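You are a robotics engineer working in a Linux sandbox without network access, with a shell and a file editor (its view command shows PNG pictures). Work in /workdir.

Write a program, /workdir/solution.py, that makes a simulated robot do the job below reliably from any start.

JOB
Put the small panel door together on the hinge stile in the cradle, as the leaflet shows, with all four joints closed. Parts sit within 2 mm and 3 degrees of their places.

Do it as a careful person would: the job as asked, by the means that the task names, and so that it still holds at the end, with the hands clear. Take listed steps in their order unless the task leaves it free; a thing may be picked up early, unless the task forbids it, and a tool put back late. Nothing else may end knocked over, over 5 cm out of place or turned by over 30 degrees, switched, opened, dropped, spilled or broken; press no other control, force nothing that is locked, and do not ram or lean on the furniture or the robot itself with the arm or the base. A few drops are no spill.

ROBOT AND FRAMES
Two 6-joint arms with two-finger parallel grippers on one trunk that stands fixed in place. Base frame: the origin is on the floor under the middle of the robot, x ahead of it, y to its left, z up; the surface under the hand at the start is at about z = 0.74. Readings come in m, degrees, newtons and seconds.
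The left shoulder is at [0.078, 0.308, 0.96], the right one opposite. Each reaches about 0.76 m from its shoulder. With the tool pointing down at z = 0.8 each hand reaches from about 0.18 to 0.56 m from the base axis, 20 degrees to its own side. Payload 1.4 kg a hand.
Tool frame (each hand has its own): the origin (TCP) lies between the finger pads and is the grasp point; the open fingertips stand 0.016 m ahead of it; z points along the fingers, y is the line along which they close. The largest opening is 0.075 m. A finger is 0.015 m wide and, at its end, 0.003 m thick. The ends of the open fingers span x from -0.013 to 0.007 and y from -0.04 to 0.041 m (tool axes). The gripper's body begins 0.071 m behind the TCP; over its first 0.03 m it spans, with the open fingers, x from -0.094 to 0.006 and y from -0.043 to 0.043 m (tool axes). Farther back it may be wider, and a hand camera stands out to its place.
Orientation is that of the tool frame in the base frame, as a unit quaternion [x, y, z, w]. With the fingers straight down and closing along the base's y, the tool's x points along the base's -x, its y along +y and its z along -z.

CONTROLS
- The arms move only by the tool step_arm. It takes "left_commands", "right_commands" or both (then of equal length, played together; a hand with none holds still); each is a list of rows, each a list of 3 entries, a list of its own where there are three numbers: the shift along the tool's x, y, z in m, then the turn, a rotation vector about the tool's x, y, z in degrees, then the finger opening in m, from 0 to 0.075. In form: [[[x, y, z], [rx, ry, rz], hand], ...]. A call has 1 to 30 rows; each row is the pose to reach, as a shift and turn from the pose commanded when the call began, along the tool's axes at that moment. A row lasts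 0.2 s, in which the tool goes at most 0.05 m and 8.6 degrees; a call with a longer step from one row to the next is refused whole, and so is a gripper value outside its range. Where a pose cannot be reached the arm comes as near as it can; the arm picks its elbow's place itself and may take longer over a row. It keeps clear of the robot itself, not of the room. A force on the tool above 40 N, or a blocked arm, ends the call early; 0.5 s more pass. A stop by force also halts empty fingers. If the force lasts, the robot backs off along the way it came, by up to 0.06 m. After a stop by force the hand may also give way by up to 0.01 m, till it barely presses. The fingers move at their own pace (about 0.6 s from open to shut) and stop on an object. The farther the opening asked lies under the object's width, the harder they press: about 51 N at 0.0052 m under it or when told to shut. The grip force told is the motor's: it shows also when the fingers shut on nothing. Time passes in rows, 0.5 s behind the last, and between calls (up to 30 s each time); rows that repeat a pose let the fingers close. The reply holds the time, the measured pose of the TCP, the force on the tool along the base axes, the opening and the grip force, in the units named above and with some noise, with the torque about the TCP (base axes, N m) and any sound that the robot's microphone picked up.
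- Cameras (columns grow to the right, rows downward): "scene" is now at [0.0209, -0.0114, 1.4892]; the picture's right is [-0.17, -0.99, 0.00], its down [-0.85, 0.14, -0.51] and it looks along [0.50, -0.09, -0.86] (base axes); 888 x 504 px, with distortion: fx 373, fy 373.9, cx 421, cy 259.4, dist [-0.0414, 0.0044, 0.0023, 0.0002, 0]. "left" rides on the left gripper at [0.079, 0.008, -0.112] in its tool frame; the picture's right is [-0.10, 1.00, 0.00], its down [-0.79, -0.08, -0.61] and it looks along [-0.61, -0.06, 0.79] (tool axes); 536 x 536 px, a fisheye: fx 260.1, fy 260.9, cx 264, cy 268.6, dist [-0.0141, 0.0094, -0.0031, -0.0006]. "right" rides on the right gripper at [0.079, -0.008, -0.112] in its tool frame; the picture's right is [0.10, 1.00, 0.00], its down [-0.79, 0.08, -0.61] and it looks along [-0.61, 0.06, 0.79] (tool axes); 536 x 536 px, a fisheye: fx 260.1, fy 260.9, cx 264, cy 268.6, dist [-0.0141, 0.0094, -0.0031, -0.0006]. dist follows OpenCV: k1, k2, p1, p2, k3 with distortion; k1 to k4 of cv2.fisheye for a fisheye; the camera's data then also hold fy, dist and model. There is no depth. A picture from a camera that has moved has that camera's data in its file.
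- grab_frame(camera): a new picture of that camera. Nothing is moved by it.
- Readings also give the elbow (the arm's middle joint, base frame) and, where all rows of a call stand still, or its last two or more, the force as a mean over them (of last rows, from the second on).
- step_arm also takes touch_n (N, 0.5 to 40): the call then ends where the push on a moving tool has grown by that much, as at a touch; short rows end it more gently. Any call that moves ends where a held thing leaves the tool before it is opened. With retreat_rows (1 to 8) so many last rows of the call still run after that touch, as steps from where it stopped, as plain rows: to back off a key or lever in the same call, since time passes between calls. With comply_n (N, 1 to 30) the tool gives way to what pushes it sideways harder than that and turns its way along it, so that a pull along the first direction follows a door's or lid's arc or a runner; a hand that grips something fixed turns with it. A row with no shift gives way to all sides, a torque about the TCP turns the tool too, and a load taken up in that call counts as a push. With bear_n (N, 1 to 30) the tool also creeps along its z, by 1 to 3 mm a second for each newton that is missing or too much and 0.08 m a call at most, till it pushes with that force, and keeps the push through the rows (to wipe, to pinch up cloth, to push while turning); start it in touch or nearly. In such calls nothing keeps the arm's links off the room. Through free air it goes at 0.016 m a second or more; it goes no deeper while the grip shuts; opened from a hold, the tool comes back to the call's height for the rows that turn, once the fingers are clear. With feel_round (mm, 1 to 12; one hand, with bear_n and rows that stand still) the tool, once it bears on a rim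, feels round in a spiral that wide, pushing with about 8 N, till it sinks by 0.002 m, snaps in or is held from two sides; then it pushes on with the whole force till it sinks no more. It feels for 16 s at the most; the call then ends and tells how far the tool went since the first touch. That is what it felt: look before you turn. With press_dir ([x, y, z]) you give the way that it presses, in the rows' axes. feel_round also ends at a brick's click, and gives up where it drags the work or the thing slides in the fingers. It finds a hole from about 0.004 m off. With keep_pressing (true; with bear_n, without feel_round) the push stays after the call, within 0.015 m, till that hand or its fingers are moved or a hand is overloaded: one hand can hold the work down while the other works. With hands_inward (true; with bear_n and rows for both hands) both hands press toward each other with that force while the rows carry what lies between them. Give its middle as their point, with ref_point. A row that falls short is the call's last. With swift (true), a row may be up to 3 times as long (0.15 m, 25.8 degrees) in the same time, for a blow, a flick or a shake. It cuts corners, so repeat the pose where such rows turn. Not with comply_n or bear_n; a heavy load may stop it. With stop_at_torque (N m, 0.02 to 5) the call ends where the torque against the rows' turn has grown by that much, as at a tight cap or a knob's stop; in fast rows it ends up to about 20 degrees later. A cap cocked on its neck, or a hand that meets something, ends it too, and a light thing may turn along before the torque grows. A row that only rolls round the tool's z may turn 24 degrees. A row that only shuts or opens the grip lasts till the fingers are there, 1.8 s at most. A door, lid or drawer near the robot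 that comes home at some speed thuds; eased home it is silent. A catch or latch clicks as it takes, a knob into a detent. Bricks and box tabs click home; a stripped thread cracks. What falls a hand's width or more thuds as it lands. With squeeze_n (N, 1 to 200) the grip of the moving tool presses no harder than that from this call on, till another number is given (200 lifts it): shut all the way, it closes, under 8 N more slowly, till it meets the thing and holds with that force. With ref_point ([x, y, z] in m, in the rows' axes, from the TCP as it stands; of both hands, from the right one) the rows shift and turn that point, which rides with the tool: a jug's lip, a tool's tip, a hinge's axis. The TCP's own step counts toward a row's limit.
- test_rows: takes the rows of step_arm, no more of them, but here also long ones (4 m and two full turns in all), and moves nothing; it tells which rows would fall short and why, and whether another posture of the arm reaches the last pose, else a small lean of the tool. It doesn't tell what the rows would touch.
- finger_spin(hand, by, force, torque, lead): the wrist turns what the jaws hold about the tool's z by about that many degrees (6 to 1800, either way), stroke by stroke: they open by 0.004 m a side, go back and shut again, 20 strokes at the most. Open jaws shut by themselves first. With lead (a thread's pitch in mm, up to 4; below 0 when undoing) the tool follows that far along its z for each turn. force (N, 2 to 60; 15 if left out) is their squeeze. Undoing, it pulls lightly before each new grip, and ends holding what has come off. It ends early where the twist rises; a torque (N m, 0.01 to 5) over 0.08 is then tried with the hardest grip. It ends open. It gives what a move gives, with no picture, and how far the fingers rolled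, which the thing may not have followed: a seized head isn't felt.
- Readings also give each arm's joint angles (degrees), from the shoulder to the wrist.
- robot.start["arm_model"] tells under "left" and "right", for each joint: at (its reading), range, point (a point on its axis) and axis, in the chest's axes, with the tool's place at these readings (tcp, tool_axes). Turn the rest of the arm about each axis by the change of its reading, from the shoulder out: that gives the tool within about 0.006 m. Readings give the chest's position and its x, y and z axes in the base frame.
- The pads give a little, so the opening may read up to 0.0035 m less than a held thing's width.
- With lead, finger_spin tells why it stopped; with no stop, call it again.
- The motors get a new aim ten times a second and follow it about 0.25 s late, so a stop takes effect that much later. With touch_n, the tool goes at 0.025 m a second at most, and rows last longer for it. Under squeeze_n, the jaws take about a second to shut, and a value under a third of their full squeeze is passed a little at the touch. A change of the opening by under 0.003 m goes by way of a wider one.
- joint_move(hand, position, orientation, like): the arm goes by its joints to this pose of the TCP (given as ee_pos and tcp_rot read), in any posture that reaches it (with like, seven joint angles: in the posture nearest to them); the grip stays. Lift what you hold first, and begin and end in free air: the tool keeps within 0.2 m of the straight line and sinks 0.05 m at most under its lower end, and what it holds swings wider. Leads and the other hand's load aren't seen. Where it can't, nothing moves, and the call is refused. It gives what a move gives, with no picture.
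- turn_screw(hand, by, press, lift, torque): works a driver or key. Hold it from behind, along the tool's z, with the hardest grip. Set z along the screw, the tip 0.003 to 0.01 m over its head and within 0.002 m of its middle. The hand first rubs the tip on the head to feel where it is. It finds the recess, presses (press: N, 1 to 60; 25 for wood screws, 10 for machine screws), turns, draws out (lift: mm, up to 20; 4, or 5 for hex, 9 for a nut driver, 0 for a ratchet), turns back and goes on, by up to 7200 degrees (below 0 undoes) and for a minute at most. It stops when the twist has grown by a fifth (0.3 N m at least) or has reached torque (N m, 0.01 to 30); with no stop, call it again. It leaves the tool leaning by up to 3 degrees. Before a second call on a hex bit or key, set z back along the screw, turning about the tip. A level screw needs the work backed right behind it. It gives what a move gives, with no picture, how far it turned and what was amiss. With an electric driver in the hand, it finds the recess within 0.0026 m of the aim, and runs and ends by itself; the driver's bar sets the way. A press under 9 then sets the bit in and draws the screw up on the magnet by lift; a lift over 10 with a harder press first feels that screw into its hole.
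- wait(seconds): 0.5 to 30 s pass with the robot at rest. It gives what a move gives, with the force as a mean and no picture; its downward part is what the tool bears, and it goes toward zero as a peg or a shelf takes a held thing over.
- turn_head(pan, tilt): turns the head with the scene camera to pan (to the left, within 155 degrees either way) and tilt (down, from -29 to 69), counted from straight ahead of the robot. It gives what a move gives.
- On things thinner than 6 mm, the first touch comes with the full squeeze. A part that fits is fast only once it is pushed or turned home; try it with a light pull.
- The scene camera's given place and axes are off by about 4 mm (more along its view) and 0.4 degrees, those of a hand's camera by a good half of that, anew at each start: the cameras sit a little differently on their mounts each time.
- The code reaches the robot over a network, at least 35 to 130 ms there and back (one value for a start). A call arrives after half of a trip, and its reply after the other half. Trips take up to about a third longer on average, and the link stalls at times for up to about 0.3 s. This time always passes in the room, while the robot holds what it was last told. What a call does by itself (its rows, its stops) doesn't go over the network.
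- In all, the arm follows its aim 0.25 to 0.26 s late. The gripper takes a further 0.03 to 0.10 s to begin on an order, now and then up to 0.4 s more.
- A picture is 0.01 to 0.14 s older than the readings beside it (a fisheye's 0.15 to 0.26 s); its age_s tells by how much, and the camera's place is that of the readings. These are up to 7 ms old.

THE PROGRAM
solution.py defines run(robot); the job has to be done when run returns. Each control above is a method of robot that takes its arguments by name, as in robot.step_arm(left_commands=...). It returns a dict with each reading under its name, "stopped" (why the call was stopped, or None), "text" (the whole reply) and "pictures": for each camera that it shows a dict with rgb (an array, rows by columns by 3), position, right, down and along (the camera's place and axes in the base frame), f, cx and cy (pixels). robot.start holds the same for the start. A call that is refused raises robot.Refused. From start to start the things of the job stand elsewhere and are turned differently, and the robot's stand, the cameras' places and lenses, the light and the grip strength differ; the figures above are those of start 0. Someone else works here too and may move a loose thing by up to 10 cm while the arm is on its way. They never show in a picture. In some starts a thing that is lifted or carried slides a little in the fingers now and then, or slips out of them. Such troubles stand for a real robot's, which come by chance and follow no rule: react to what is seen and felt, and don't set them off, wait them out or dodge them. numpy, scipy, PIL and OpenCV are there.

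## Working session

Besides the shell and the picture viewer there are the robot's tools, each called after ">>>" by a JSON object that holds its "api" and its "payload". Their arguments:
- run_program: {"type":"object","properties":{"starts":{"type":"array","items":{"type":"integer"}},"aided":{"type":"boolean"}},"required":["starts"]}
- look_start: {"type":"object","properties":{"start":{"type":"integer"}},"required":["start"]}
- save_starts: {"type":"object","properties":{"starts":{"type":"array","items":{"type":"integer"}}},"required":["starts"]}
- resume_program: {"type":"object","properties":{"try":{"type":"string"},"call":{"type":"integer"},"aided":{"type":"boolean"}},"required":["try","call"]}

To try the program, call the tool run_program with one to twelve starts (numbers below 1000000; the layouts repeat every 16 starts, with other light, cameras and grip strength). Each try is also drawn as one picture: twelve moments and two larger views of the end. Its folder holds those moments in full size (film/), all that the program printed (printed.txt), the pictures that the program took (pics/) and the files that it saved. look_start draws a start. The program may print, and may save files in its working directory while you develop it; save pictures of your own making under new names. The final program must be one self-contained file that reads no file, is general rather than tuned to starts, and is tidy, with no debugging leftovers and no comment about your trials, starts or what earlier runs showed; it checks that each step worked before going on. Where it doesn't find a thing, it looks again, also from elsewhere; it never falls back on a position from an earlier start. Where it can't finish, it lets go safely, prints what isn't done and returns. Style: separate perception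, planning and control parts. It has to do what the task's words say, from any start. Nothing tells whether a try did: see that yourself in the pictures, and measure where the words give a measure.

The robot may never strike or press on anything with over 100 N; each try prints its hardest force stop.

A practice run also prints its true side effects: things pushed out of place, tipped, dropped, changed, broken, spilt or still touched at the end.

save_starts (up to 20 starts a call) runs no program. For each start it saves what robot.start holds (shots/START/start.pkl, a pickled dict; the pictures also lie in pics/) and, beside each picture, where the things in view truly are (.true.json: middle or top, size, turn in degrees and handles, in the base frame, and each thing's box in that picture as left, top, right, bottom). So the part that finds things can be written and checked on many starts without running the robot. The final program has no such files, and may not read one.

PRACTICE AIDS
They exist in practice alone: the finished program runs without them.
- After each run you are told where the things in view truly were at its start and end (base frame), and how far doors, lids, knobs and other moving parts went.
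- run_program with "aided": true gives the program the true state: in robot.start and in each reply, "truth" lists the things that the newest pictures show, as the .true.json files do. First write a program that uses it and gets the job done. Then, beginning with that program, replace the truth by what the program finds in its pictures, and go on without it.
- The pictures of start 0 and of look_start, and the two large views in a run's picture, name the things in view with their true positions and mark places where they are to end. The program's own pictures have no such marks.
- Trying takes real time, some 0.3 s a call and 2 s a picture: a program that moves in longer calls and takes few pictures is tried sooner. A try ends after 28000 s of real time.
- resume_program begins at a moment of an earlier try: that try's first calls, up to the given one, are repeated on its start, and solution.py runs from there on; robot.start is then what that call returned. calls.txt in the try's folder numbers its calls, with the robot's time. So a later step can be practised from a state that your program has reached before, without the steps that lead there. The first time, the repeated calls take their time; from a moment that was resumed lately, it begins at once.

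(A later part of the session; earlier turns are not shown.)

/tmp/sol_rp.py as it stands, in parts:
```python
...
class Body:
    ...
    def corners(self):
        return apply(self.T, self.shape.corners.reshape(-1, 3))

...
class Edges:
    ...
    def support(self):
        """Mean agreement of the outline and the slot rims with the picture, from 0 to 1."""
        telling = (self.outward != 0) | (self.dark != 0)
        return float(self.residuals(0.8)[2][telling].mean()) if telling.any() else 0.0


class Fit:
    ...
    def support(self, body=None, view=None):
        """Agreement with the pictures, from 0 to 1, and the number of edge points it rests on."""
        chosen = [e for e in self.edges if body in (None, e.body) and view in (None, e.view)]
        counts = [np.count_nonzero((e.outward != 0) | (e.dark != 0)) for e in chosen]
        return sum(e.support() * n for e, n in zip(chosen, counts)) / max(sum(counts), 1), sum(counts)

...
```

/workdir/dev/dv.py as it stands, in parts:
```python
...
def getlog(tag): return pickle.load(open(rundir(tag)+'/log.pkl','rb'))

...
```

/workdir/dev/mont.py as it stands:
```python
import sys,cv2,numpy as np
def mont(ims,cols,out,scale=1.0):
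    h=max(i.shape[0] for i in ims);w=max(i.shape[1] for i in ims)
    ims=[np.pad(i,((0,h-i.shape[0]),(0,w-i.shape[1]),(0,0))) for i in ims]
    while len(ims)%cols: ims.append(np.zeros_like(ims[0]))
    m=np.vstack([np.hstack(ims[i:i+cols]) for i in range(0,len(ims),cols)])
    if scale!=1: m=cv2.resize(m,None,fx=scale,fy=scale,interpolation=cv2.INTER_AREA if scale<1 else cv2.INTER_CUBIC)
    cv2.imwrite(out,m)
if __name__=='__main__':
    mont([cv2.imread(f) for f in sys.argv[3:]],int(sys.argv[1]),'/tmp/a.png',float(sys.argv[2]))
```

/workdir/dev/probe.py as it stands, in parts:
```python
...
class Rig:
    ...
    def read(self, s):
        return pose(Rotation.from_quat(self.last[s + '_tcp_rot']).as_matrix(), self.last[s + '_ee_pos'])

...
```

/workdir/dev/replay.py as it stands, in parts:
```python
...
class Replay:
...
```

```bash
cd /workdir/dev; cat n.sh; cat d_show.py d_log.py | head -150; ls ../runs | tail -14; W=200 ./n.sh 027_start140 'PLAN|TROUBLE|in hand|HOLDING|width' | head -40
```

```text
#!/bin/bash
# n.sh tag [pattern] [from] [to]
d=$(ls -d /workdir/runs/*$1 | tail -1)
awk -F'[][]' -v a=${3:-0} -v b=${4:-9999} '$2+0>=a && $2+0<=b' $d/notes.txt | grep -E "${2:-PLAN|TROUB|STOP|REFUS|HOLD|placed|JOINT}" | cut -c1-${W:-150}
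def show(view,bodies,S=2,crop=None,others=(),pad=25):
    im=view.lens['rgb'][...,::-1].copy()
    im[view.free<.5]=(im[view.free<.5]*.6+[60,0,40]).astype(np.uint8)
    im=cv2.resize(im,None,fx=S,fy=S,interpolation=cv2.INTER_CUBIC);allp=[]
    for b in bodies:
        e=Edges(view,b,[*bodies,*others],spacing=3)
        if not len(e): continue
        e.measure(3);_,gap,w=e.residuals(.8);allp.append(e.pixels)
        for u,ww in zip(e.pixels,w):
            cv2.circle(im,tuple(np.round(((u+.5)*S-.5)*16).astype(int)),16,(255,255,0) if ww>.15 else (255,0,255),-1,cv2.LINE_AA,4)
    if crop is True and allp:
        a=np.vstack(allp);lo=np.maximum(a.min(0)-pad,0).astype(int);hi=(a.max(0)+pad).astype(int);crop=(*lo,*hi)
    if crop and crop is not True: im=im[int(crop[1]*S):int(crop[3]*S),int(crop[0]*S):int(crop[2]*S)]
    return im
def fitto(im,w,h):
    s=min(w/im.shape[1],h/im.shape[0]);return cv2.resize(im,None,fx=s,fy=s,interpolation=cv2.INTER_AREA if s<1 else cv2.INTER_CUBIC)

_NOTES=[];_SNAP=[0]
def note(*a):
    line=f'[{_calls()}] '+' '.join(str(x) for x in a)
    if _OUT:
        with open(_OUT+'/notes.txt','a') as f: f.write(line+'\n')
    else: print(line)
_calls=lambda:0
_OUT=None
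def snap(fit):
    for v in fit.views:
        _SNAP[0]+=1
        cv2.imwrite(f'{_OUT or "/tmp"}/fit{_calls():03d}_{_SNAP[0]%10}.jpg',show(v,fit.bodies,2,others=[b for b in fit.all if b not in fit.bodies]))
import pickle as _pk
def checkpoint(job,label):
    job=JOB
    names={id(v):k for k,v in globals().items() if isinstance(v,(Shape,type)) and getattr(v,'__module__','')!='builtins' and k[0]!='_' and k[0].isupper() and k!='Rotation'}
    class P(_pk.Pickler):
        def persistent_id(s,o):
            if o is job.robot: return 'robot'
            if isinstance(o,(Fit,)): return 'None'
            return names.get(id(o))
    with open(f'{_OUT}/state_{label}.pkl','wb') as f: P(f).dump(job)
    note('CHECKPOINT',label)
def restore(robot,tag,label):
    import glob
    class U(_pk.Unpickler):
        def persistent_load(s,k): return robot if k=='robot' else None if k=='None' else globals()[k]
    job=U(open(sorted(glob.glob(f'/workdir/runs/{tag}*'))[-1]+f'/state_{label}.pkl','rb')).load();globals()['JOB']=job
    return job
def truths(job):
    out=[]
    for n,k,r in JOB.robot.log[::-1][:60]:
        if 'truth' in r and n in ('grab_frame','start'): out+=r['truth'] if isinstance(r['truth'],list) else r['truth']['things']
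    return out
def tru(job,b):
    """true centre of body b relative to the hinge stile, cradle axes, mm"""
    T=truths(job);name={'r':'door rail','p':'plywood panel','s':'plain stile'}[b.name[0]];C=job.sight.named('cradle').T
    h=[t for t in T if t['name']=='hinge stile']
    if h: job._h=np.array([*h[0]['centre'][:2],.797])
    if not hasattr(job,'_h'): return ''
    for t in T:
        d=(t['centre']-job._h)@C[:3,:3];mine=apply(inv(C),b.T[:3,3])
        if t['name']==name and np.linalg.norm(d-mine)<.04: return f"est-true {(mine-d)*1e3} tilt {t['tilt']}"
    return 'no truth'
def true_groove(job,b):
    if b.shape is STILE: return tru(job,b)+f' zup {b.T[2,2]:.1f}'
    T=[t for t in truths(job) if t['name']=='door rail' and np.linalg.norm(t['centre']-b.T[:3,3])<.022]
    if not T: return 0
    T.sort(key=lambda t:np.linalg.norm(t['centre']-b.T[:3,3]))
    y=T[0]['yaw']*DEG;return np.round(np.cos(y)*b.T[0,0]+np.sin(y)*b.T[1,0])
def say(p,part,C):
    o=f'{p.merit:.1f} '
    for s in p.steps:
        if s[0]=='take': g=s[2];o+=f"take {s[1][0]} w{g.width*1e3:.0f}/{g.opening*1e3:.0f} at{(g.T[:3,3]*1e3).round().astype(int)} tilt{np.degrees(np.arccos(-(part.T@g.T)[2,2])):.0f}; "
        elif s[0]=='fit' and len(s[2].goals)==1: o+=f'lay {s[3][:2,3]}'
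        elif s[0]=='fit': o+=f"fit {s[1][0]} x{apply(inv(C),s[3][:3,3])[0]:.1f} z{(10*(inv(C)@s[3]@g.T)[:3,2]).round().astype(int)} short {s[4]*1e3:.0f}"
        
        elif s[0]=='hand_over': g=s[3];o+=f"HAND {s[2][:3,3]} to w{g.width*1e3:.0f} at{(g.T[:3,3]*1e3).round().astype(int)}; "
        else: o+=s[0]+' '+s[1][0]+f' by {difference(s[2][-1]@inv(s[2][0])@part.T,part.T)[[0,1,5]]/[MM,MM,DEG]} tilt {np.degrees(np.arccos(-s[2][0][2,2])):.0f} w{s[3]}'
    return o

def dump_faces(sight,fit):
    if not _OUT: return
    for b in fit.bodies:
        if b.shape is not RAIL or fit.support(b)[0]<.4: continue
        g=(b.groove>3 or b not in sight.bodies) or true_groove(JOB,b)
        for v in fit.views:
            for s in (1,-1):
                P=apply(b.T,[[(s*22.6*MM,y,z) for y in np.linspace(-12,12,49)*MM] for z in np.linspace(-52,52,36)*MM]);px=v.project(P)
                seen=(v.unhidden(P.reshape(-1,3),fit.all).reshape(P.shape[:2])&(sample(v.free,px)>.99))[:,8:-8].all(1)
                if seen.sum()>5:
                    with open(_OUT+'/faces.pkl','ab') as f: _pk.dump(dict(call=_calls(),label=int(g)*s,held=b not in sight.bodies,rgb=sample(v.lens['rgb'].astype(np.float32),px),seen=seen,px=px,eye=apply(inv(b.T),v.T[:3,3]),up=b.T[2,:3],s=s),f)

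import pickle as _pickle, traceback as _tb, time as _time
np.set_printoptions(precision=1,suppress=True,linewidth=170)
class _Logged:
    def __init__(s,r):
        s._r=r;s.start=r.start;s.Refused=r.Refused;s.log=[('start',{},r.start)]
    def __getattr__(s,n):
        f=getattr(s._r,n)
        def g(**k):
            try: r=f(**k)
            except s.Refused as e:
                s.log.append((n,k,{'refused':str(e)}));note('REFUSED',n,str(e)[:200]);raise
            s.log.append((n,k,r))
            if r.get('stopped'): note('STOP',str(r['stopped'])[:150])
            return r
        return g
_run=run
def run(robot):
    global _calls,_OUT
    r=_Logged(robot);t=_time.process_time();_OUT=getattr(robot,'out','.') if type(robot).__name__=='Replay' else '.';_calls=lambda:len(r.log)-1
    try: _run(r)
    except Exception as e: print('CRASH',repr(e)[:200],[(f.name,f.lineno) for f in _tb.extract_tb(e.__traceback__)][-5:])
    finally:
        if _OUT=='.': _pickle.dump(r.log,open('log.pkl','wb'))
        print('calls',len(r.log)-1,'cpu',round(_time.process_time()-t))
026_start110
026_start120
026_start97
026_start99
027_start121
027_start122
027_start123
027_start124
027_start126
027_start129
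027_start131
027_start136
027_start140
027_start152
[50] PLAN rail 2 -2.7 take r w45/63 at[  0 -11  53] tilt29; lay [ 0.5 -0.2]
[64] width 0.0446
[66] in hand [-0.1 -0.1 -1.3  0.3  0.2 -1.2] est-true [-1.4  1.6 -1.6] tilt 65
[82] PLAN rail 2 -0.6 take r w45/73 at[  0 -13  14] tilt15; fit r x0.1 z[ 0 10 -3] short 0
[96] width 0.0444
[98] in hand [-0.1 -1.4  0.2 -0.4  0.2  0. ] est-true [ 0.8 -0.4  0.1] tilt 90
[134] PLAN rail 1 -0.6 take l w45/73 at[  0 -13   2] tilt16; fit l x-0.1 z[ 0 10 -3] short 0
[148] width 0.0441
[150] in hand [ 1.  -0.1 -2.9 -0.4  0.1 -0.2] est-true [-0.   1.   0.2] tilt 90
[201] PLAN panel -2.4 take r w6/34 at[-3  0 16] tilt22; HAND [0.5 0.1 1. ] to w6 at[ 86   0 -55]; fit l x0.0 z[10  0 -1] short 40
[218] width 0.0053
[220] in hand [ 0.4  1.1  0.9  0.1  0.4 -0. ] est-true [-0.5  1.2 -2.5] tilt 1
[241] width 0.0053
[259] TROUBLE the panel is not as it should be in the hand
[266] HOLDING panel False
[266] TROUBLE there is no place to put the panel down
[272] HOLDING panel False
[272] TROUBLE there is no place to put the panel down
[278] HOLDING panel False
[278] TROUBLE there is no place to put the panel down
[284] HOLDING panel False
[284] TROUBLE there is no place to put the panel down
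[290] HOLDING panel False
[290] TROUBLE there is no place to put the panel down
[296] HOLDING panel False
[296] TROUBLE there is no place to put the panel down
[302] HOLDING panel False
[302] TROUBLE there is no place to put the panel down
```

```bash
cd /workdir/dev; W=220 ./n.sh 027_start140 '.' 216 262; ls ../runs/027_start140/ | grep -E 'fit2[2-5]' | tr '\n' ' '; cat v.py fits.py replay.py
```

```text
[217] before close [-1.1  0.5 -1.9  0.1  0.2  0.1]
[218] width 0.0053
[220]   confirms panel 0.77 102 1.0
[220] look ['r'] ['[-0.3 -0.3  0.6 -0.1 -0.1 -0.1]'] ce:0.58/125 pt:0.76/152 se:0.54/104 rt:0.78/26 r2:0.64/15 r1:0.63/92 pl:0.77/102
[220] in hand [ 0.4  1.1  0.9  0.1  0.4 -0. ] est-true [-0.5  1.2 -2.5] tilt 1
[222]   settle [ -0.1  -5.2  -1.5 -18.6  -1.   -1.5] 13.8mm 2.62 bias [ 0.3 -1.3 -1.3  1.8 -0.  -1. ]
[224]   confirms panel 0.17 101 1.0
[224] look ['r'] ['[ 0.2 -0.4 -1.2 -0.   0.1 -0. ]'] ce:0.64/23 rt:0.83/65 r1:0.59/91 pl:0.17/101
[229] look ['l'] ['[ 0.5 -1.6 -1.8 -0.4  0.2  0.3]'] ce:0.57/185 pt:0.74/35 se:0.84/23 rt:0.77/102 r2:0.73/90 r1:0.57/64 pl:0.40/61
[229]   confirms panel 0.4 61 1.0
[232] look ['l'] ['[ 0.2 -0.9 -0.6 -0.1 -0.1  0.1]'] ce:0.57/194 pt:0.72/30 se:0.79/23 rt:0.78/102 r2:0.73/92 r1:0.57/64 pl:0.26/46
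[232]   confirms panel 0.26 46 1.0
[235] look ['l'] ['[ 0.1 -1.1 -0.7 -0.1 -0.1  0.1]'] ce:0.56/209 pt:0.71/30 se:0.79/22 rt:0.77/104 r2:0.77/90 r1:0.59/64 pl:0.30/73
[235]   confirms panel 0.3 73 1.0
[238] look ['l'] ['[ 0.  -1.1 -0.5 -0.  -0.1  0.1]'] ce:0.58/220 pt:0.64/24 se:0.79/21 rt:0.76/106 r2:0.76/91 r1:0.60/64 pl:0.32/85
[238]   confirms panel 0.32 85 1.0
[240] before close [-0.2  0.1 -1.  -0.1  0.2  0.1]
[241] width 0.0053
[244]   confirms panel 0.29 95 1.0
[244] look ['l'] ['[-0.1 -0.8 -0.4 -0.  -0.1  0. ]'] ce:0.58/220 pt:0.63/21 se:0.80/20 rt:0.78/106 r2:0.76/91 r1:0.57/64 pl:0.29/95
[248]   settle [  0.9  -2.3  -2.4 -10.6  -6.6   0.1] 6.6mm 1.69 bias [-0.4 -0.5 -0.5  0.1 -0.1  1.7]
[251]   settle [-1.3  6.3 -0.2 18.1  0.1  3.7] 11.8mm 2.26 bias [  0.1  -6.9  -2.4 -13.5  -1.8  -2.4]
[251] watcher [  20.6 -206.1   31.9] own [-1.  0.  0.]
[253]   confirms panel 0.08 284 1.0
[253] look ['l', 'r'] ['[-0.  -0.   0.2 -0.   0.1 -0. ]', '[-0.8 -0.2 -0.3 -0.1 -0.1 -0.1]'] ce:0.61/314 pt:0.76/37 se:0.72/52 rt:0.84/18 r2:0.61/211 r1:0.65/154 pl:0.08/284
[255]   confirms panel 0.1 333 0.9
[255] look ['l', 'r'] ['[ 0.2 -0.7  0.2 -0.  -0.  -0.1]', '[-0.5  0.1 -0.4 -0.1 -0.1 -0.1]'] ce:0.61/314 pt:0.74/29 se:0.71/48 rt:0.83/18 r2:0.62/214 r1:0.65/92 pl:0.10/333
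[257]   confirms panel 0.09 278 1.0
[257] look ['l', 'r'] ['[-0.   0.6  0.5 -0.   0.  -0. ]', '[-0.6 -0.  -0.4 -0.1 -0.1 -0.1]'] ce:0.60/313 pt:0.77/36 se:0.73/52 rt:0.83/18 r2:0.63/209 r1:0.64/154 pl:0.09/278
[259]   confirms panel 0.08 279 1.0
[259] look ['l', 'r'] ['[-0.1  0.6  0.7 -0.   0.  -0. ]', '[-0.5 -0.1 -0.4 -0.1 -0.1 -0.1]'] ce:0.61/314 pt:0.77/36 se:0.74/52 rt:0.83/18 r2:0.62/208 r1:0.65/154 pl:0.08/279
[259] TROUBLE the panel is not as it should be in the hand
fit220_3.jpg fit224_4.jpg fit229_5.jpg fit232_6.jpg fit235_7.jpg fit238_8.jpg fit244_9.jpg fit253_0.jpg fit253_1.jpg fit255_2.jpg fit255_3.jpg fit257_4.jpg fit257_5.jpg fit259_6.jpg fit259_7.jpg # v.py tag call [call...] -> /tmp/a.jpg of the fit pictures
import cv2,numpy as np,glob,sys
d=sorted(glob.glob('/workdir/runs/*'+sys.argv[1]))[-1]
a=[cv2.imread(f)[:820] for c in sys.argv[2:] for f in sorted(glob.glob(f'{d}/fit{int(c):03d}_*.jpg'))]
n=min(len(a),2 if len(a) in(2,4) else 3);a+=[a[0]*0]*(-len(a)%n)
im=np.vstack([np.hstack(a[i:i+n]) for i in range(0,len(a),n)]);s=min(1,1400/im.shape[1])
cv2.imwrite('/tmp/a.jpg',cv2.resize(im,None,fx=s,fy=s,interpolation=cv2.INTER_AREA))
import sys,glob,re,numpy as np
for d in sorted(sum((glob.glob('/workdir/runs/'+p) for p in sys.argv[1:]),[])):
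    try: L=open(d+'/notes.txt').read().split('\n')
    except: continue
    cur=None;out=[];name='?'
    for l in L:
        m=re.search(r'(PLAN|HOLDING) (\w+)',l)
        if m: name=m.group(2)[0]
        if 'watcher' in l or ('feet' in l and cur is None):
            if cur is None: cur=dict(n=name,j='',e=[],w=re.findall(r'\[([^\]]*)\]',l)[1] if 'watcher' in l else None)
        if cur is None: continue
        if 'station' in l: cur['j']+='|'
        if 'jiggled' in l: cur['j']+=l.split('jiggled ')[1][0]
        if 'AGAIN' in l: cur['j']+='A'
        m=re.search(r'feet.*est-true \[([^\]]*)\]',l)
        if m: cur['e'].append([float(x) for x in m.group(1).split()])
        if 'placed' in l or 'TROUBLE' in l:
            if cur['w'] and cur['e']:
                out.append(f"{cur['n']}{cur['j'][:34]}{'!' if 'TROUBLE' in l else ''} e{np.median(cur['e'],0).round(1).tolist()}")
            cur=None
    print(d[-11:],'  '.join(out))
"""replay.py TAG : runs ../solution.py (dev build) on a logged try; stops where the calls differ"""
import sys,pickle,glob,os,shutil,numpy as np
class End(BaseException): pass
class Replay:
    class Refused(Exception): pass
    def __init__(s,tag,upto=10**9):
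        s.log=pickle.load(open(sorted(glob.glob(f'/workdir/runs/*{tag}'))[-1]+'/log.pkl','rb'));s.start=s.log[0][2];s.i=0;s.upto=upto
        s.out='/tmp/rp';shutil.rmtree(s.out,ignore_errors=True);os.makedirs(s.out)
    def __getattr__(s,n):
        def g(**k):
            s.i+=1
            if s.i>=min(len(s.log),s.upto): raise End('end')
            m,kw,r=s.log[s.i]
            if m!=n or kw.get('camera')!=k.get('camera'): raise End(f'diverged at {s.i}: {n} vs {m}')
            if 'refused' in r: raise s.Refused(r['refused'])
            return r
        return g
def replay(tag,upto=10**9):
    G={};exec(compile(open('/workdir/solution.py').read(),'/workdir/solution.py','exec'),G)
    try: G['run'](Replay(tag,upto))
    except End as e: print(e)
    return G
if __name__=='__main__': replay(sys.argv[1],*map(int,sys.argv[2:]))
```

```bash
cd /workdir/dev; python v.py 027_start140 220 224 229 238 253
```

```text
(no output)
```

View /tmp/a.jpg

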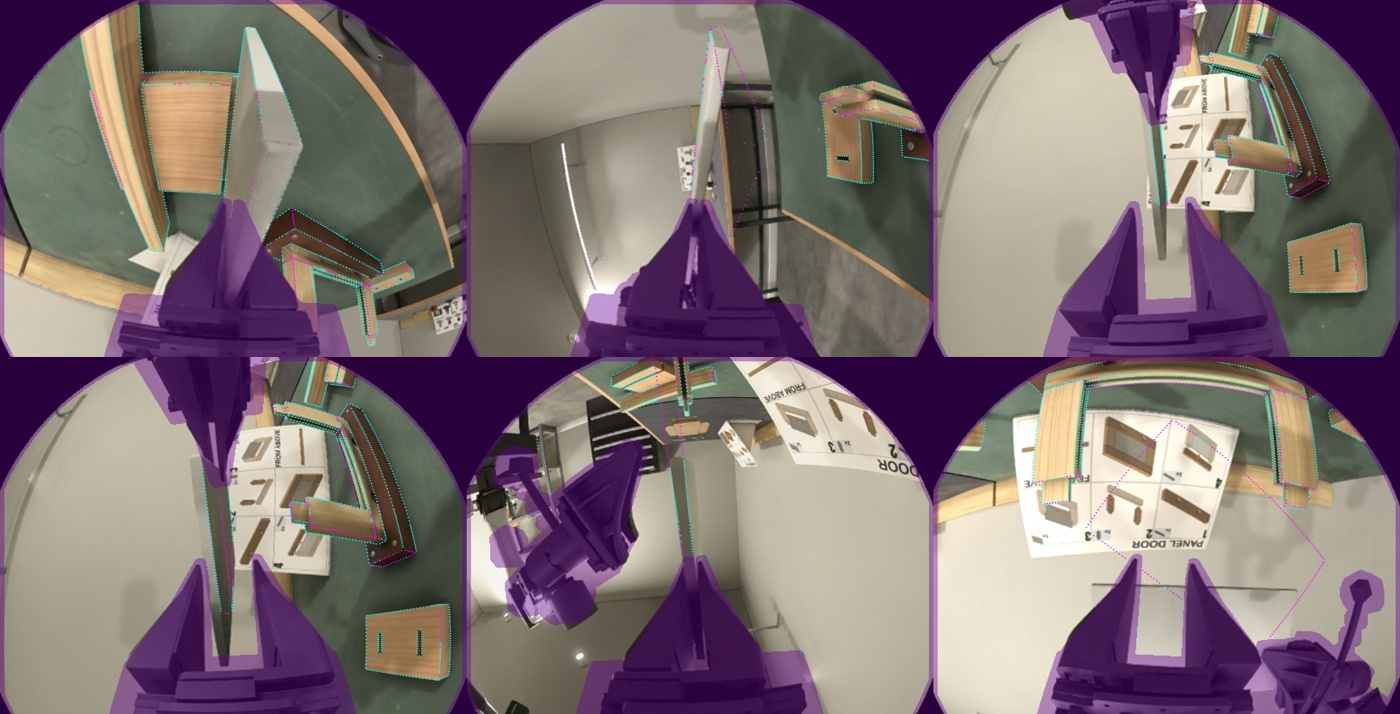

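```bash
cd /workdir/dev; ls bak/c10; cat dv.py | head -40; python - <<'E'
import dv,numpy as np
np.set_printoptions(precision=3,suppress=True)
L=dv.getlog('027_start140')
for i in (216,220,224,229,232,238,244,252,253,259):
    n,k,r=L[i]
    T=r.get('truth',[]);T=T if isinstance(T,list) else T['things']
    print(i,n,[{a:b for a,b in t.items() if a not in('box','name','size')} for t in T if 'panel' in t['name'] and 'rest' not in t['name']])
E
```

```text
p1_geo.py
p2_parts.py
p3_robot.py
p4_vision.py
p5_calib.py
p6_survey.py
p6z_sight.py
p7_plan.py
p7z_steps.py
p8_control.py
p8z_hands.py
p9_job.py
import glob,os,pickle,sys,json,time
_d=os.path.dirname(os.path.abspath(__file__))
for _f in sorted(glob.glob(_d+'/p[0-9]*_*.py')): exec(compile(open(_f).read(),_f,'exec'))
from mont import mont
np.set_printoptions(precision=2,suppress=True,linewidth=170)
exec(open(_d+'/d_show.py').read())
def frames(run,cam=None):
    L=pickle.load(open(glob.glob(f'{_d}/../runs/{run}*/log.pkl')[0],'rb'));last=None;out=[]
    for n,kw,r in L:
        if 'left_ee_pos' in r: last=r
        for c,p in r.get('pictures',{}).items():
            if cam in (None,c): out.append((c,p,last,kw))
    return out
def mkview(c,p,last):
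    v=View(p);v.side=None if c=='scene' else c
    if v.side:
        v.q=joints(c,v.read@inv(camera_mount(c)))
        v.cover([v.image_of(apply(inv(camera_mount(c)),wire(h))) for h in hand_outline(last[c+'_grip_width'])],3)
    return v
def armcov(v,deg=2.):
    J=jacobian(v.side,v.q,v.T[:3,3]);return J@np.diag((np.array([.5,.5,.5,1,1,1])*deg*DEG)**2)@J.T+spread(2,.3)
def localize(v,bodies,cov,others=()):
    T0=v.T.copy();best=None
    for T in search(v,cov,[v],bodies,others):
        v.T=T;f=Fit([v],bodies,others).loosen(v,cov,T0).solve();s=f.support()
        if best is None or s[0]*s[1]>best[0]: best=(s[0]*s[1],v.T,s,f)
    v.T=best[1];return best[2]
def dims(fits,shape,fixed,names=None):
    """joint solve of plane offsets of a shape"""
    planes=sorted({(k,round(p[k]*1000,2)) for p,q,n1,n2,c in shape.lines for k in range(3) if p[k]==q[k]})
    P=len(planes);H=np.eye(P)*1e4;g=np.zeros(P)
    for f in fits:
        n=6*len(f.nodes);A=np.zeros((n+P,n+P));b=np.zeros(n+P);A[:n,:n]=np.linalg.inv(f.cov)-f.seen
        for e in f.edges:
            pts,gap,w=e.residuals(1.2);sl=e.gradient(pts);J=np.zeros((len(pts),n+P))
            for node,sg in ((e.body,1),(e.view,-1)):
                if node in f.nodes: J[:,f._columns(node)]=sg*np.hstack([sl,np.cross(pts-node.T[:3,3],sl)])
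            if e.body.shape is shape:
                loc=sl@e.body.T[:3,:3]
                for j,(k,c) in enumerate(planes):
216 step_arm [{'centre': [0.51, -0.36, 0.81], 'yaw': 28.0, 'tilt': 0, 'foot_top_z': [0.748, 0.872]}]
220 grab_frame [{'centre': [0.506, -0.359, 0.84], 'yaw': 28.0, 'tilt': 1, 'foot_top_z': [0.776, 0.903]}]
224 grab_frame [{'centre': [0.556, 0.118, 1.016], 'yaw': 143.0, 'tilt': 80, 'foot_top_z': [0.989, 1.044]}]
229 grab_frame [{'centre': [0.556, 0.118, 1.017], 'yaw': 143.0, 'tilt': 80, 'foot_top_z': [0.99, 1.044]}]
232 grab_frame [{'centre': [0.556, 0.118, 1.017], 'yaw': 143.0, 'tilt': 80, 'foot_top_z': [0.99, 1.044]}]
238 grab_frame [{'centre': [0.556, 0.118, 1.018], 'yaw': 143.0, 'tilt': 80, 'foot_top_z': [0.99, 1.045]}]
244 grab_frame [{'centre': [0.555, 0.117, 1.012], 'yaw': 143.0, 'tilt': 79, 'foot_top_z': [0.985, 1.038]}]
252 grab_frame [{'centre': [0.595, -0.043, 1.072], 'yaw': 92.0, 'tilt': 179, 'foot_top_z': [1.007, 1.136]}]
253 grab_frame [{'centre': [0.595, -0.043, 1.072], 'yaw': 92.0, 'tilt': 179, 'foot_top_z': [1.007, 1.136]}]
259 grab_frame [{'centre': [0.596, -0.043, 1.072], 'yaw': 92.0, 'tilt': 179, 'foot_top_z': [1.008, 1.136]}]
```

```bash
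cd /workdir/dev; cat bak/c10/p*.py d_show.py d_log.py > /tmp/sol_c10.py; cat > rp2.py <<'E'
"""rp2.py SOL TAG UPTO : replay, printing the panel's estimated pose at each look"""
import sys,numpy as np
from replay import Replay,End
G={};exec(compile(open(sys.argv[1]).read(),sys.argv[1],'exec'),G)
R=Replay(sys.argv[2],int(sys.argv[3]))
S=G['Sight'];old=S.look
def look(s,arms,unsure=()):
    f=old(s,arms,unsure)
    b=[b for b in f.bodies if b.name=='panel']
    T=R.log[R.i][2].get('truth',[]);T=T if isinstance(T,list) else T['things']
    t=[t for t in T if t['name']=='plywood panel']
    if b and R.i>int(sys.argv[4]):
        b=b[0];print(R.i,(b.T[:3,3]*1e3).round(),'x',b.T[:3,0].round(2),'z',b.T[:3,2].round(2),'zr',(b.corners[:,2].min()*1e3).round(),(b.corners[:,2].max()*1e3).round(),'true',t and (t[0]['centre'],t[0]['foot_top_z']),np.round(f.support(b),2),[round(float(G['directions'](v.T[:3,3]-b.T[:3,3])@b.T[:3,1]),2) for v in f.views],flush=True)
    return f
S.look=look
try: G['run'](R)
except End as e: print(e)
E
time python rp2.py /tmp/sol_c10.py 027_start140 262 205 2>&1 | tail -25
```

```text
CRASH PicklingError("Can't pickle <class 'Job'>: attribute lookup Job on builtins failed") [('attempt', 2434), ('advance', 2416), ('follow', 2043), ('fit', 2201), ('checkpoint', 2517)]
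calls 70 cpu 46
real	0m41.378s
user	0m48.689s
sys	0m0.536s
```

```bash
cd /workdir/dev; sed -i 's/^R=Replay/G["checkpoint"]=lambda *a:0;G["snap"]=lambda *a:0;G["dump_faces"]=lambda *a:0\nR=Replay/' rp2.py; time python rp2.py /tmp/sol_c10.py 027_start140 262 205 2>&1 | tail -25
```

```text
206 [ 505. -373.  816.] x [ 0.9  0.5 -0. ] z [ 0. -0.  1.] zr 753.0 879.0 true ([0.51, -0.36, 0.81], [0.748, 0.872]) [  0.6 204. ] [-0.02]
209 [ 506. -372.  814.] x [0.9 0.5 0. ] z [ 0. -0.  1.] zr 752.0 876.0 true ([0.51, -0.36, 0.81], [0.748, 0.872]) [  0.5 155. ] [-0.05]
212 [ 507. -372.  812.] x [ 0.9  0.5 -0. ] z [ 0. -0.  1.] zr 749.0 874.0 true ([0.51, -0.36, 0.81], [0.748, 0.872]) [  0.5 139. ] [-0.05]
215 [ 507. -371.  809.] x [ 0.9  0.5 -0. ] z [0. 0. 1.] zr 746.0 872.0 true ([0.51, -0.36, 0.81], [0.748, 0.872]) [ 0.6 98. ] [-0.06]
220 [ 503. -370.  838.] x [ 0.9  0.5 -0. ] z [0. 0. 1.] zr 773.0 902.0 true ([0.506, -0.359, 0.84], [0.776, 0.903]) [  0.8 102. ] [-0.06]
224 [ 524.   66. 1027.] x [-0.7  0.7  0.1] z [-0.7 -0.7  0.2] zr 1001.0 1053.0 true ([0.556, 0.118, 1.016], [0.989, 1.044]) [  0.2 101. ] [-0.06]
229 [ 523.   66. 1025.] x [-0.7  0.7  0.1] z [-0.6 -0.7  0.2] zr 1001.0 1048.0 true ([0.556, 0.118, 1.017], [0.99, 1.044]) [ 0.4 63. ] [0.01]
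232 [ 523.   66. 1025.] x [-0.7  0.7  0.1] z [-0.6 -0.7  0.2] zr 1001.0 1048.0 true ([0.556, 0.118, 1.017], [0.99, 1.044]) [ 0.3 46. ] [0.04]
235 [ 524.   68. 1024.] x [-0.8  0.6  0.1] z [-0.6 -0.8  0.2] zr 1000.0 1048.0 true ([0.556, 0.118, 1.017], [0.99, 1.044]) [ 0.3 72. ] [0.05]
238 [ 523.   71. 1024.] x [-0.8  0.6  0.1] z [-0.6 -0.8  0.2] zr 1000.0 1049.0 true ([0.556, 0.118, 1.018], [0.99, 1.045]) [ 0.3 85. ] [0.04]
244 [ 538.   58. 1019.] x [-0.8  0.6  0.1] z [-0.6 -0.8  0.2] zr 995.0 1042.0 true ([0.555, 0.117, 1.012], [0.985, 1.038]) [ 0.3 95. ] [0.01]
253 [588. -35. 969.] x [0.  0.8 0.6] z [ 0.   0.6 -0.8] zr 858.0 1079.0 true ([0.595, -0.043, 1.072], [1.007, 1.136]) [  0.1 283. ] [0.02, -0.95]
255 [588. -32. 971.] x [0.  0.8 0.6] z [ 0.   0.6 -0.8] zr 860.0 1081.0 true ([0.595, -0.043, 1.072], [1.008, 1.136]) [  0.1 279. ] [0.01, -0.95]
257 [588. -30. 970.] x [0.  0.8 0.6] z [ 0.   0.6 -0.8] zr 861.0 1080.0 true ([0.595, -0.043, 1.072], [1.008, 1.136]) [  0.1 279. ] [0.02, -0.94]
259 [589. -30. 970.] x [0.  0.8 0.6] z [ 0.   0.6 -0.8] zr 861.0 1080.0 true ([0.596, -0.043, 1.072], [1.008, 1.136]) [  0.1 277. ] [0.02, -0.94]
Setback: the panel is not as it should be in the hand.
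calls 261 cpu 117
end
real	1m38.659s
user	1m57.184s
sys	0m2.765s
```

```bash
cd /workdir/dev; for f in e9.py e10.py e11.py e12.py ed.py flattest.py dbgflat.py plantest.py; do echo "## $f"; cat $f; done
```

```text
## e9.py
def run(robot):
    job=Job(robot);H=job.hands
    for arm in job.arms.values():
        arm.synchronise();arm.play([PARKED])
    job.survey();arm=job.arms['left'];job.calibrate(arm)
    name=min(('rail 1','rail 2'),key=lambda n:np.linalg.norm(job.sight.named(n).T[:2,3]-[.73,.35]))
    tests=[(.055,0,-46,[-.03,0]),(.055,0,-48,[-.03,0]),(0,0,-46,[-.03,0]),(0,45,-43,[0,.03]),(0,-75,-43,[0,.03]),(0,90,-55,[0,.03]),(0,0,-43,[0,.03]),(0,-45,-33,[-.02,.02]),(.055,0,-43,[-.03,0]),(.055,0,-33,[-.03,0]),(0,0,-20,[-.03,0]),(0,75,-20,[-.03,0]),(0,0,-20,[.03,0])]
    for w,roll,tilt,d in tests:
        try:
            part=job.sight.named(name);T0=part.T.copy()
            out=unit((T0[:3,3]-[.06,.3,0])*[1,1,0]);ac=unit(np.cross(T0[:3,2],UP));ac*=np.sign(ac@out)
            T=touching(np.array([*(T0[:2,3]-.003*ac[:2]),.759]),np.cross(UP,ac if w else out),roll,tilt)
            try: H.drag(part,'left',np.array([T,shifted(T,np.array([*d,0]))]),w)
            except Trouble as e:
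                print(' ',e);job.recover();job.survey()
            print(w,roll,tilt,d,'moved',difference(job.sight.named(name).T,T0)[:2]/MM,T0[:2,3]*1e3)
        except Trouble as e: print('fail',e)
## e10.py
def run(robot):
    arms={s:Arm(robot,s) for s in SIDES}
    for a in arms.values(): a.synchronise();a.play([PARKED])
    rnd=np.random.default_rng(0);out=[]
    R,L=arms['right'],arms['left']
    def gapfn(kind):
        sp=Space(R.calibration,None,[],OPEN)
        def f(q):
            c,r=sp.balls(q);own=len(sp.radii)
            if kind=='body':
                idx=np.r_[:own,own+4:len(r)];return (Space.TRUNK.distance(c[:,idx])-r[idx]).min(1)
            if kind=='self': return (np.linalg.norm(c[:,:own]-c[:,own,None],axis=-1)-r[:own]-r[own]).min(1)
            oc,orr=Space(L.calibration,None,[],OPEN).balls(L.q[None]);return gaps(c,r,oc[0],orr)
        return f
    def trial(kind,n):
        f=gapfn(kind);k=0
        while k<n:
            q=rnd.uniform(np.array([-20,-40,30,-85,15,-115])*DEG,np.array([95,90,170,85,165,115])*DEG)
            if forward('right',q)[2,3]<.76: continue
            way=np.linspace(R.aim,q,31)[1:]
            g=f(way)
            if g[-1]>0 or g[8]<.06: continue
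            end=np.argmax(g<0);way=np.linspace(R.aim,way[end],31)[1:]
            back=inv(forward('right',R.aim))
            try: r=robot.test_rows(right_commands=[[D[:3,3].tolist(),(rotvec(D)/DEG).tolist(),OPEN] for D in back@forward('right',way)])
            except robot.Refused: continue
            out.append((kind,L.q,way,r['text']));k+=1
    R.play([np.array([15,5,100,55,90,0])*DEG])
    trial('body',120);trial('self',30)
    R.play([np.array([-10,0,100,55,90,0])*DEG])
    for ql in ([35,25,85,40,100,0],[50,50,60,0,130,20],[63,70,42,-23,150,0],[40,10,125,-50,100,20]):
        L.play([np.array(ql)*DEG]);trial('arm',35)
    import pickle;pickle.dump(out,open('guard.pkl','wb'))
## e11.py
def run(robot):
    job=restore(robot,'021_start64','done151')
    job.hands.mishaps=[]
    print(job.attempt());job.retire()
## e12.py
def run(robot):
    job=restore(robot,'023_start88','done374')
    job.hands.mishaps=[]
    print(job.attempt());job.retire()
## ed.py
def sub(f,a,b):
    s=open(f).read();assert s.count(a)==1,(f,a[:60],s.count(a));open(f,'w').write(s.replace(a,b))
def cut(f,a,b,new):
    """replace from a up to (not incl.) b; b None = to the end"""
    s=open(f).read();assert s.count(a)==1,(f,a,s.count(a));i=s.index(a);j=len(s) if b is None else s.index(b,i+1);open(f,'w').write(s[:i]+new+s[j:])
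## flattest.py
from slidetest import *
import dv
def trial(i,T,verbose=False):
    bench,B,C=layout(i);B['rail 1'].T,B['rail 2'].T=[Seat.in_door(RAIL,C,e).home for e in (-1,1)];F=[Seat.in_door(PANEL,C)];P=B['panel'];P.T=T;o=[];t=time.time()
    for k in range(9):
        p=Planner(cal,bench,[b for b in B.values() if b is not P],P,F).plan()
        if verbose: print('   ',say(p,P,C),round(time.time()-t),flush=True)
        if not p.steps: o.append('FAIL');break
        s=p.steps[-1]
        if s[0]=='drag': P.T=blend(P.T,s[2][-1]@inv(s[2][0])@P.T,.92);o.append('d')
        else:
            g=p.steps[0][2];o.append(f"{p.steps[0][1][0]}{np.degrees(apart(g.askew,g.T)[1]) if g.askew is not None else 0:.0f} "+('hand' if len(p.steps)==3 else 'lay' if len(s[2].goals)==1 else 'fit')+f' {p.merit:.1f}');break
    return ' '.join(o)+f' end {P.T[:2,3]} {time.time()-t:.0f}s'
def draw(seed):
    r=np.random.default_rng(seed);i=int(r.integers(16));bench,B,C=layout(i)
    while True:
        s=r.uniform(0,1)**2;c=(1-s)*B['panel'].T[:2,3]+s*C[:2,3]+r.normal(size=2)*.09-[.03,0];yaw=r.uniform(0,180);T=flat(PANEL,*c,yaw)
        if bench.inside(T[:3,3])>0 and overlap(PANEL,T[None],[B[n] for n in B if n not in('panel','rail 1','rail 2')])[0]<1e-5: return i,T,yaw
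if __name__=='__main__':
    for seed in map(int,sys.argv[2:]):
        i,T,yaw=draw(seed);print(seed,'L',i,T[:2,3],round(yaw),trial(i,T,sys.argv[1]=='v'),flush=True)
## dbgflat.py
from flattest import *
seed=sys.argv[1]
if ',' in seed: i,x,y,yaw=map(float,seed.split(','));i=int(i);T=flat(PANEL,x,y,yaw)
else: i,T,yaw=draw(int(seed))
if sys.argv[2:]: T[:2,3]=list(map(float,sys.argv[2:4]))
bench,B,C=layout(i);B['rail 1'].T,B['rail 2'].T=[Seat.in_door(RAIL,C,e).home for e in (-1,1)];P=B['panel'];P.T=T
pl=Planner(cal,bench,[b for b in B.values() if b is not P],P,[Seat.in_door(PANEL,C)]);S=Slider(pl);ps=S._passable();w,pr=S._values()
im=np.full((560,1300,3),255,np.uint8);px=lambda p:(int(650-p[1]*1000),int(560-(p[0]-.2)*800))
for k in np.flatnonzero(ps): cv2.circle(im,px(S.places[k,:3,3]),4,(0,0,255) if w[k]>-3 else (0,165,255) if w[k]>-9 else (0,180,0) if pr[k]>-50 else (170,170,170),-1)
for b in B.values():
    for c in b.shape.corners: cv2.polylines(im,[cv2.convexHull(np.array([px(p) for p in apply(b.T,c)]))],True,(0,0,0))
cv2.line(im,px([.296,-.6]),px([.296,.6]),(255,0,0));cv2.imwrite('/tmp/a.jpg',im)
print(w[S.here],pr[S.here],S.least_room,[(s,wd,len(S._fingertips(s,wd)[0])) for s in SIDES for wd in (.055,0)])
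## plantest.py
from dv import *
LAY=pickle.load(open('layouts.pkl','rb'))
def layout(i):
    b,B=LAY[i];bench=Bench.__new__(Bench);c=b[:,:2];e=np.roll(c,-1,0)-c;bench.inward=directions(e[:,::-1]*[-1,1]);bench.levels=(c*bench.inward).sum(1);bench.front=np.argmin(e[:,1]);B={n:Body(n,globals()[s],T) for n,s,T in B};C=B['cradle'].T
    if i==1: B['rail 2'].T=spun(stance(RAIL,0,64)[None],np.array([-16*DEG]),[.542,.217,0])[0]
    if i==8: B['rail 1'].T=spun(stance(RAIL,0,90,19)[None],np.array([-43*DEG]),[.567,.169,0])[0]
    if i==10: B['rail 2'].T=spun(stance(RAIL,90,90)[None],np.array([B['rail 2'].T[1,2]*0+np.arctan2(B['rail 2'].T[0,2],-B['rail 2'].T[1,2])]),[*B['rail 2'].T[:2,3],0])[0]
    return bench,B,C
cal={s:Calibration(s) for s in SIDES}
if __name__=='__main__':
  for i in map(int,sys.argv[2:]) if sys.argv[2:] else range(16):
    bench,B,C=layout(i);t=time.time()
    def P(n,F): return Planner(cal,bench,[b for b in B.values() if b is not B[n]],B[n],F).plan()
    F=[Seat.in_door(RAIL,C,e) for e in (-1,1)]
    if 'r' in sys.argv[1]:
      for n in ('rail 1','rail 2'):
        print(i,n,B[n].T[:2,3],' || '.join(say(P(n,[f]),B[n],C) for f in F),round(time.time()-t))
    B['rail 1'].T,B['rail 2'].T=F[0].home,F[1].home
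    if 'p' in sys.argv[1]:
      for n,sh in (('panel',PANEL),('stile',STILE)):
        f=Seat.in_door(sh,C);print(i,n,say(P(n,[f]),B[n],C),round(time.time()-t));B[n].T=f.home
```

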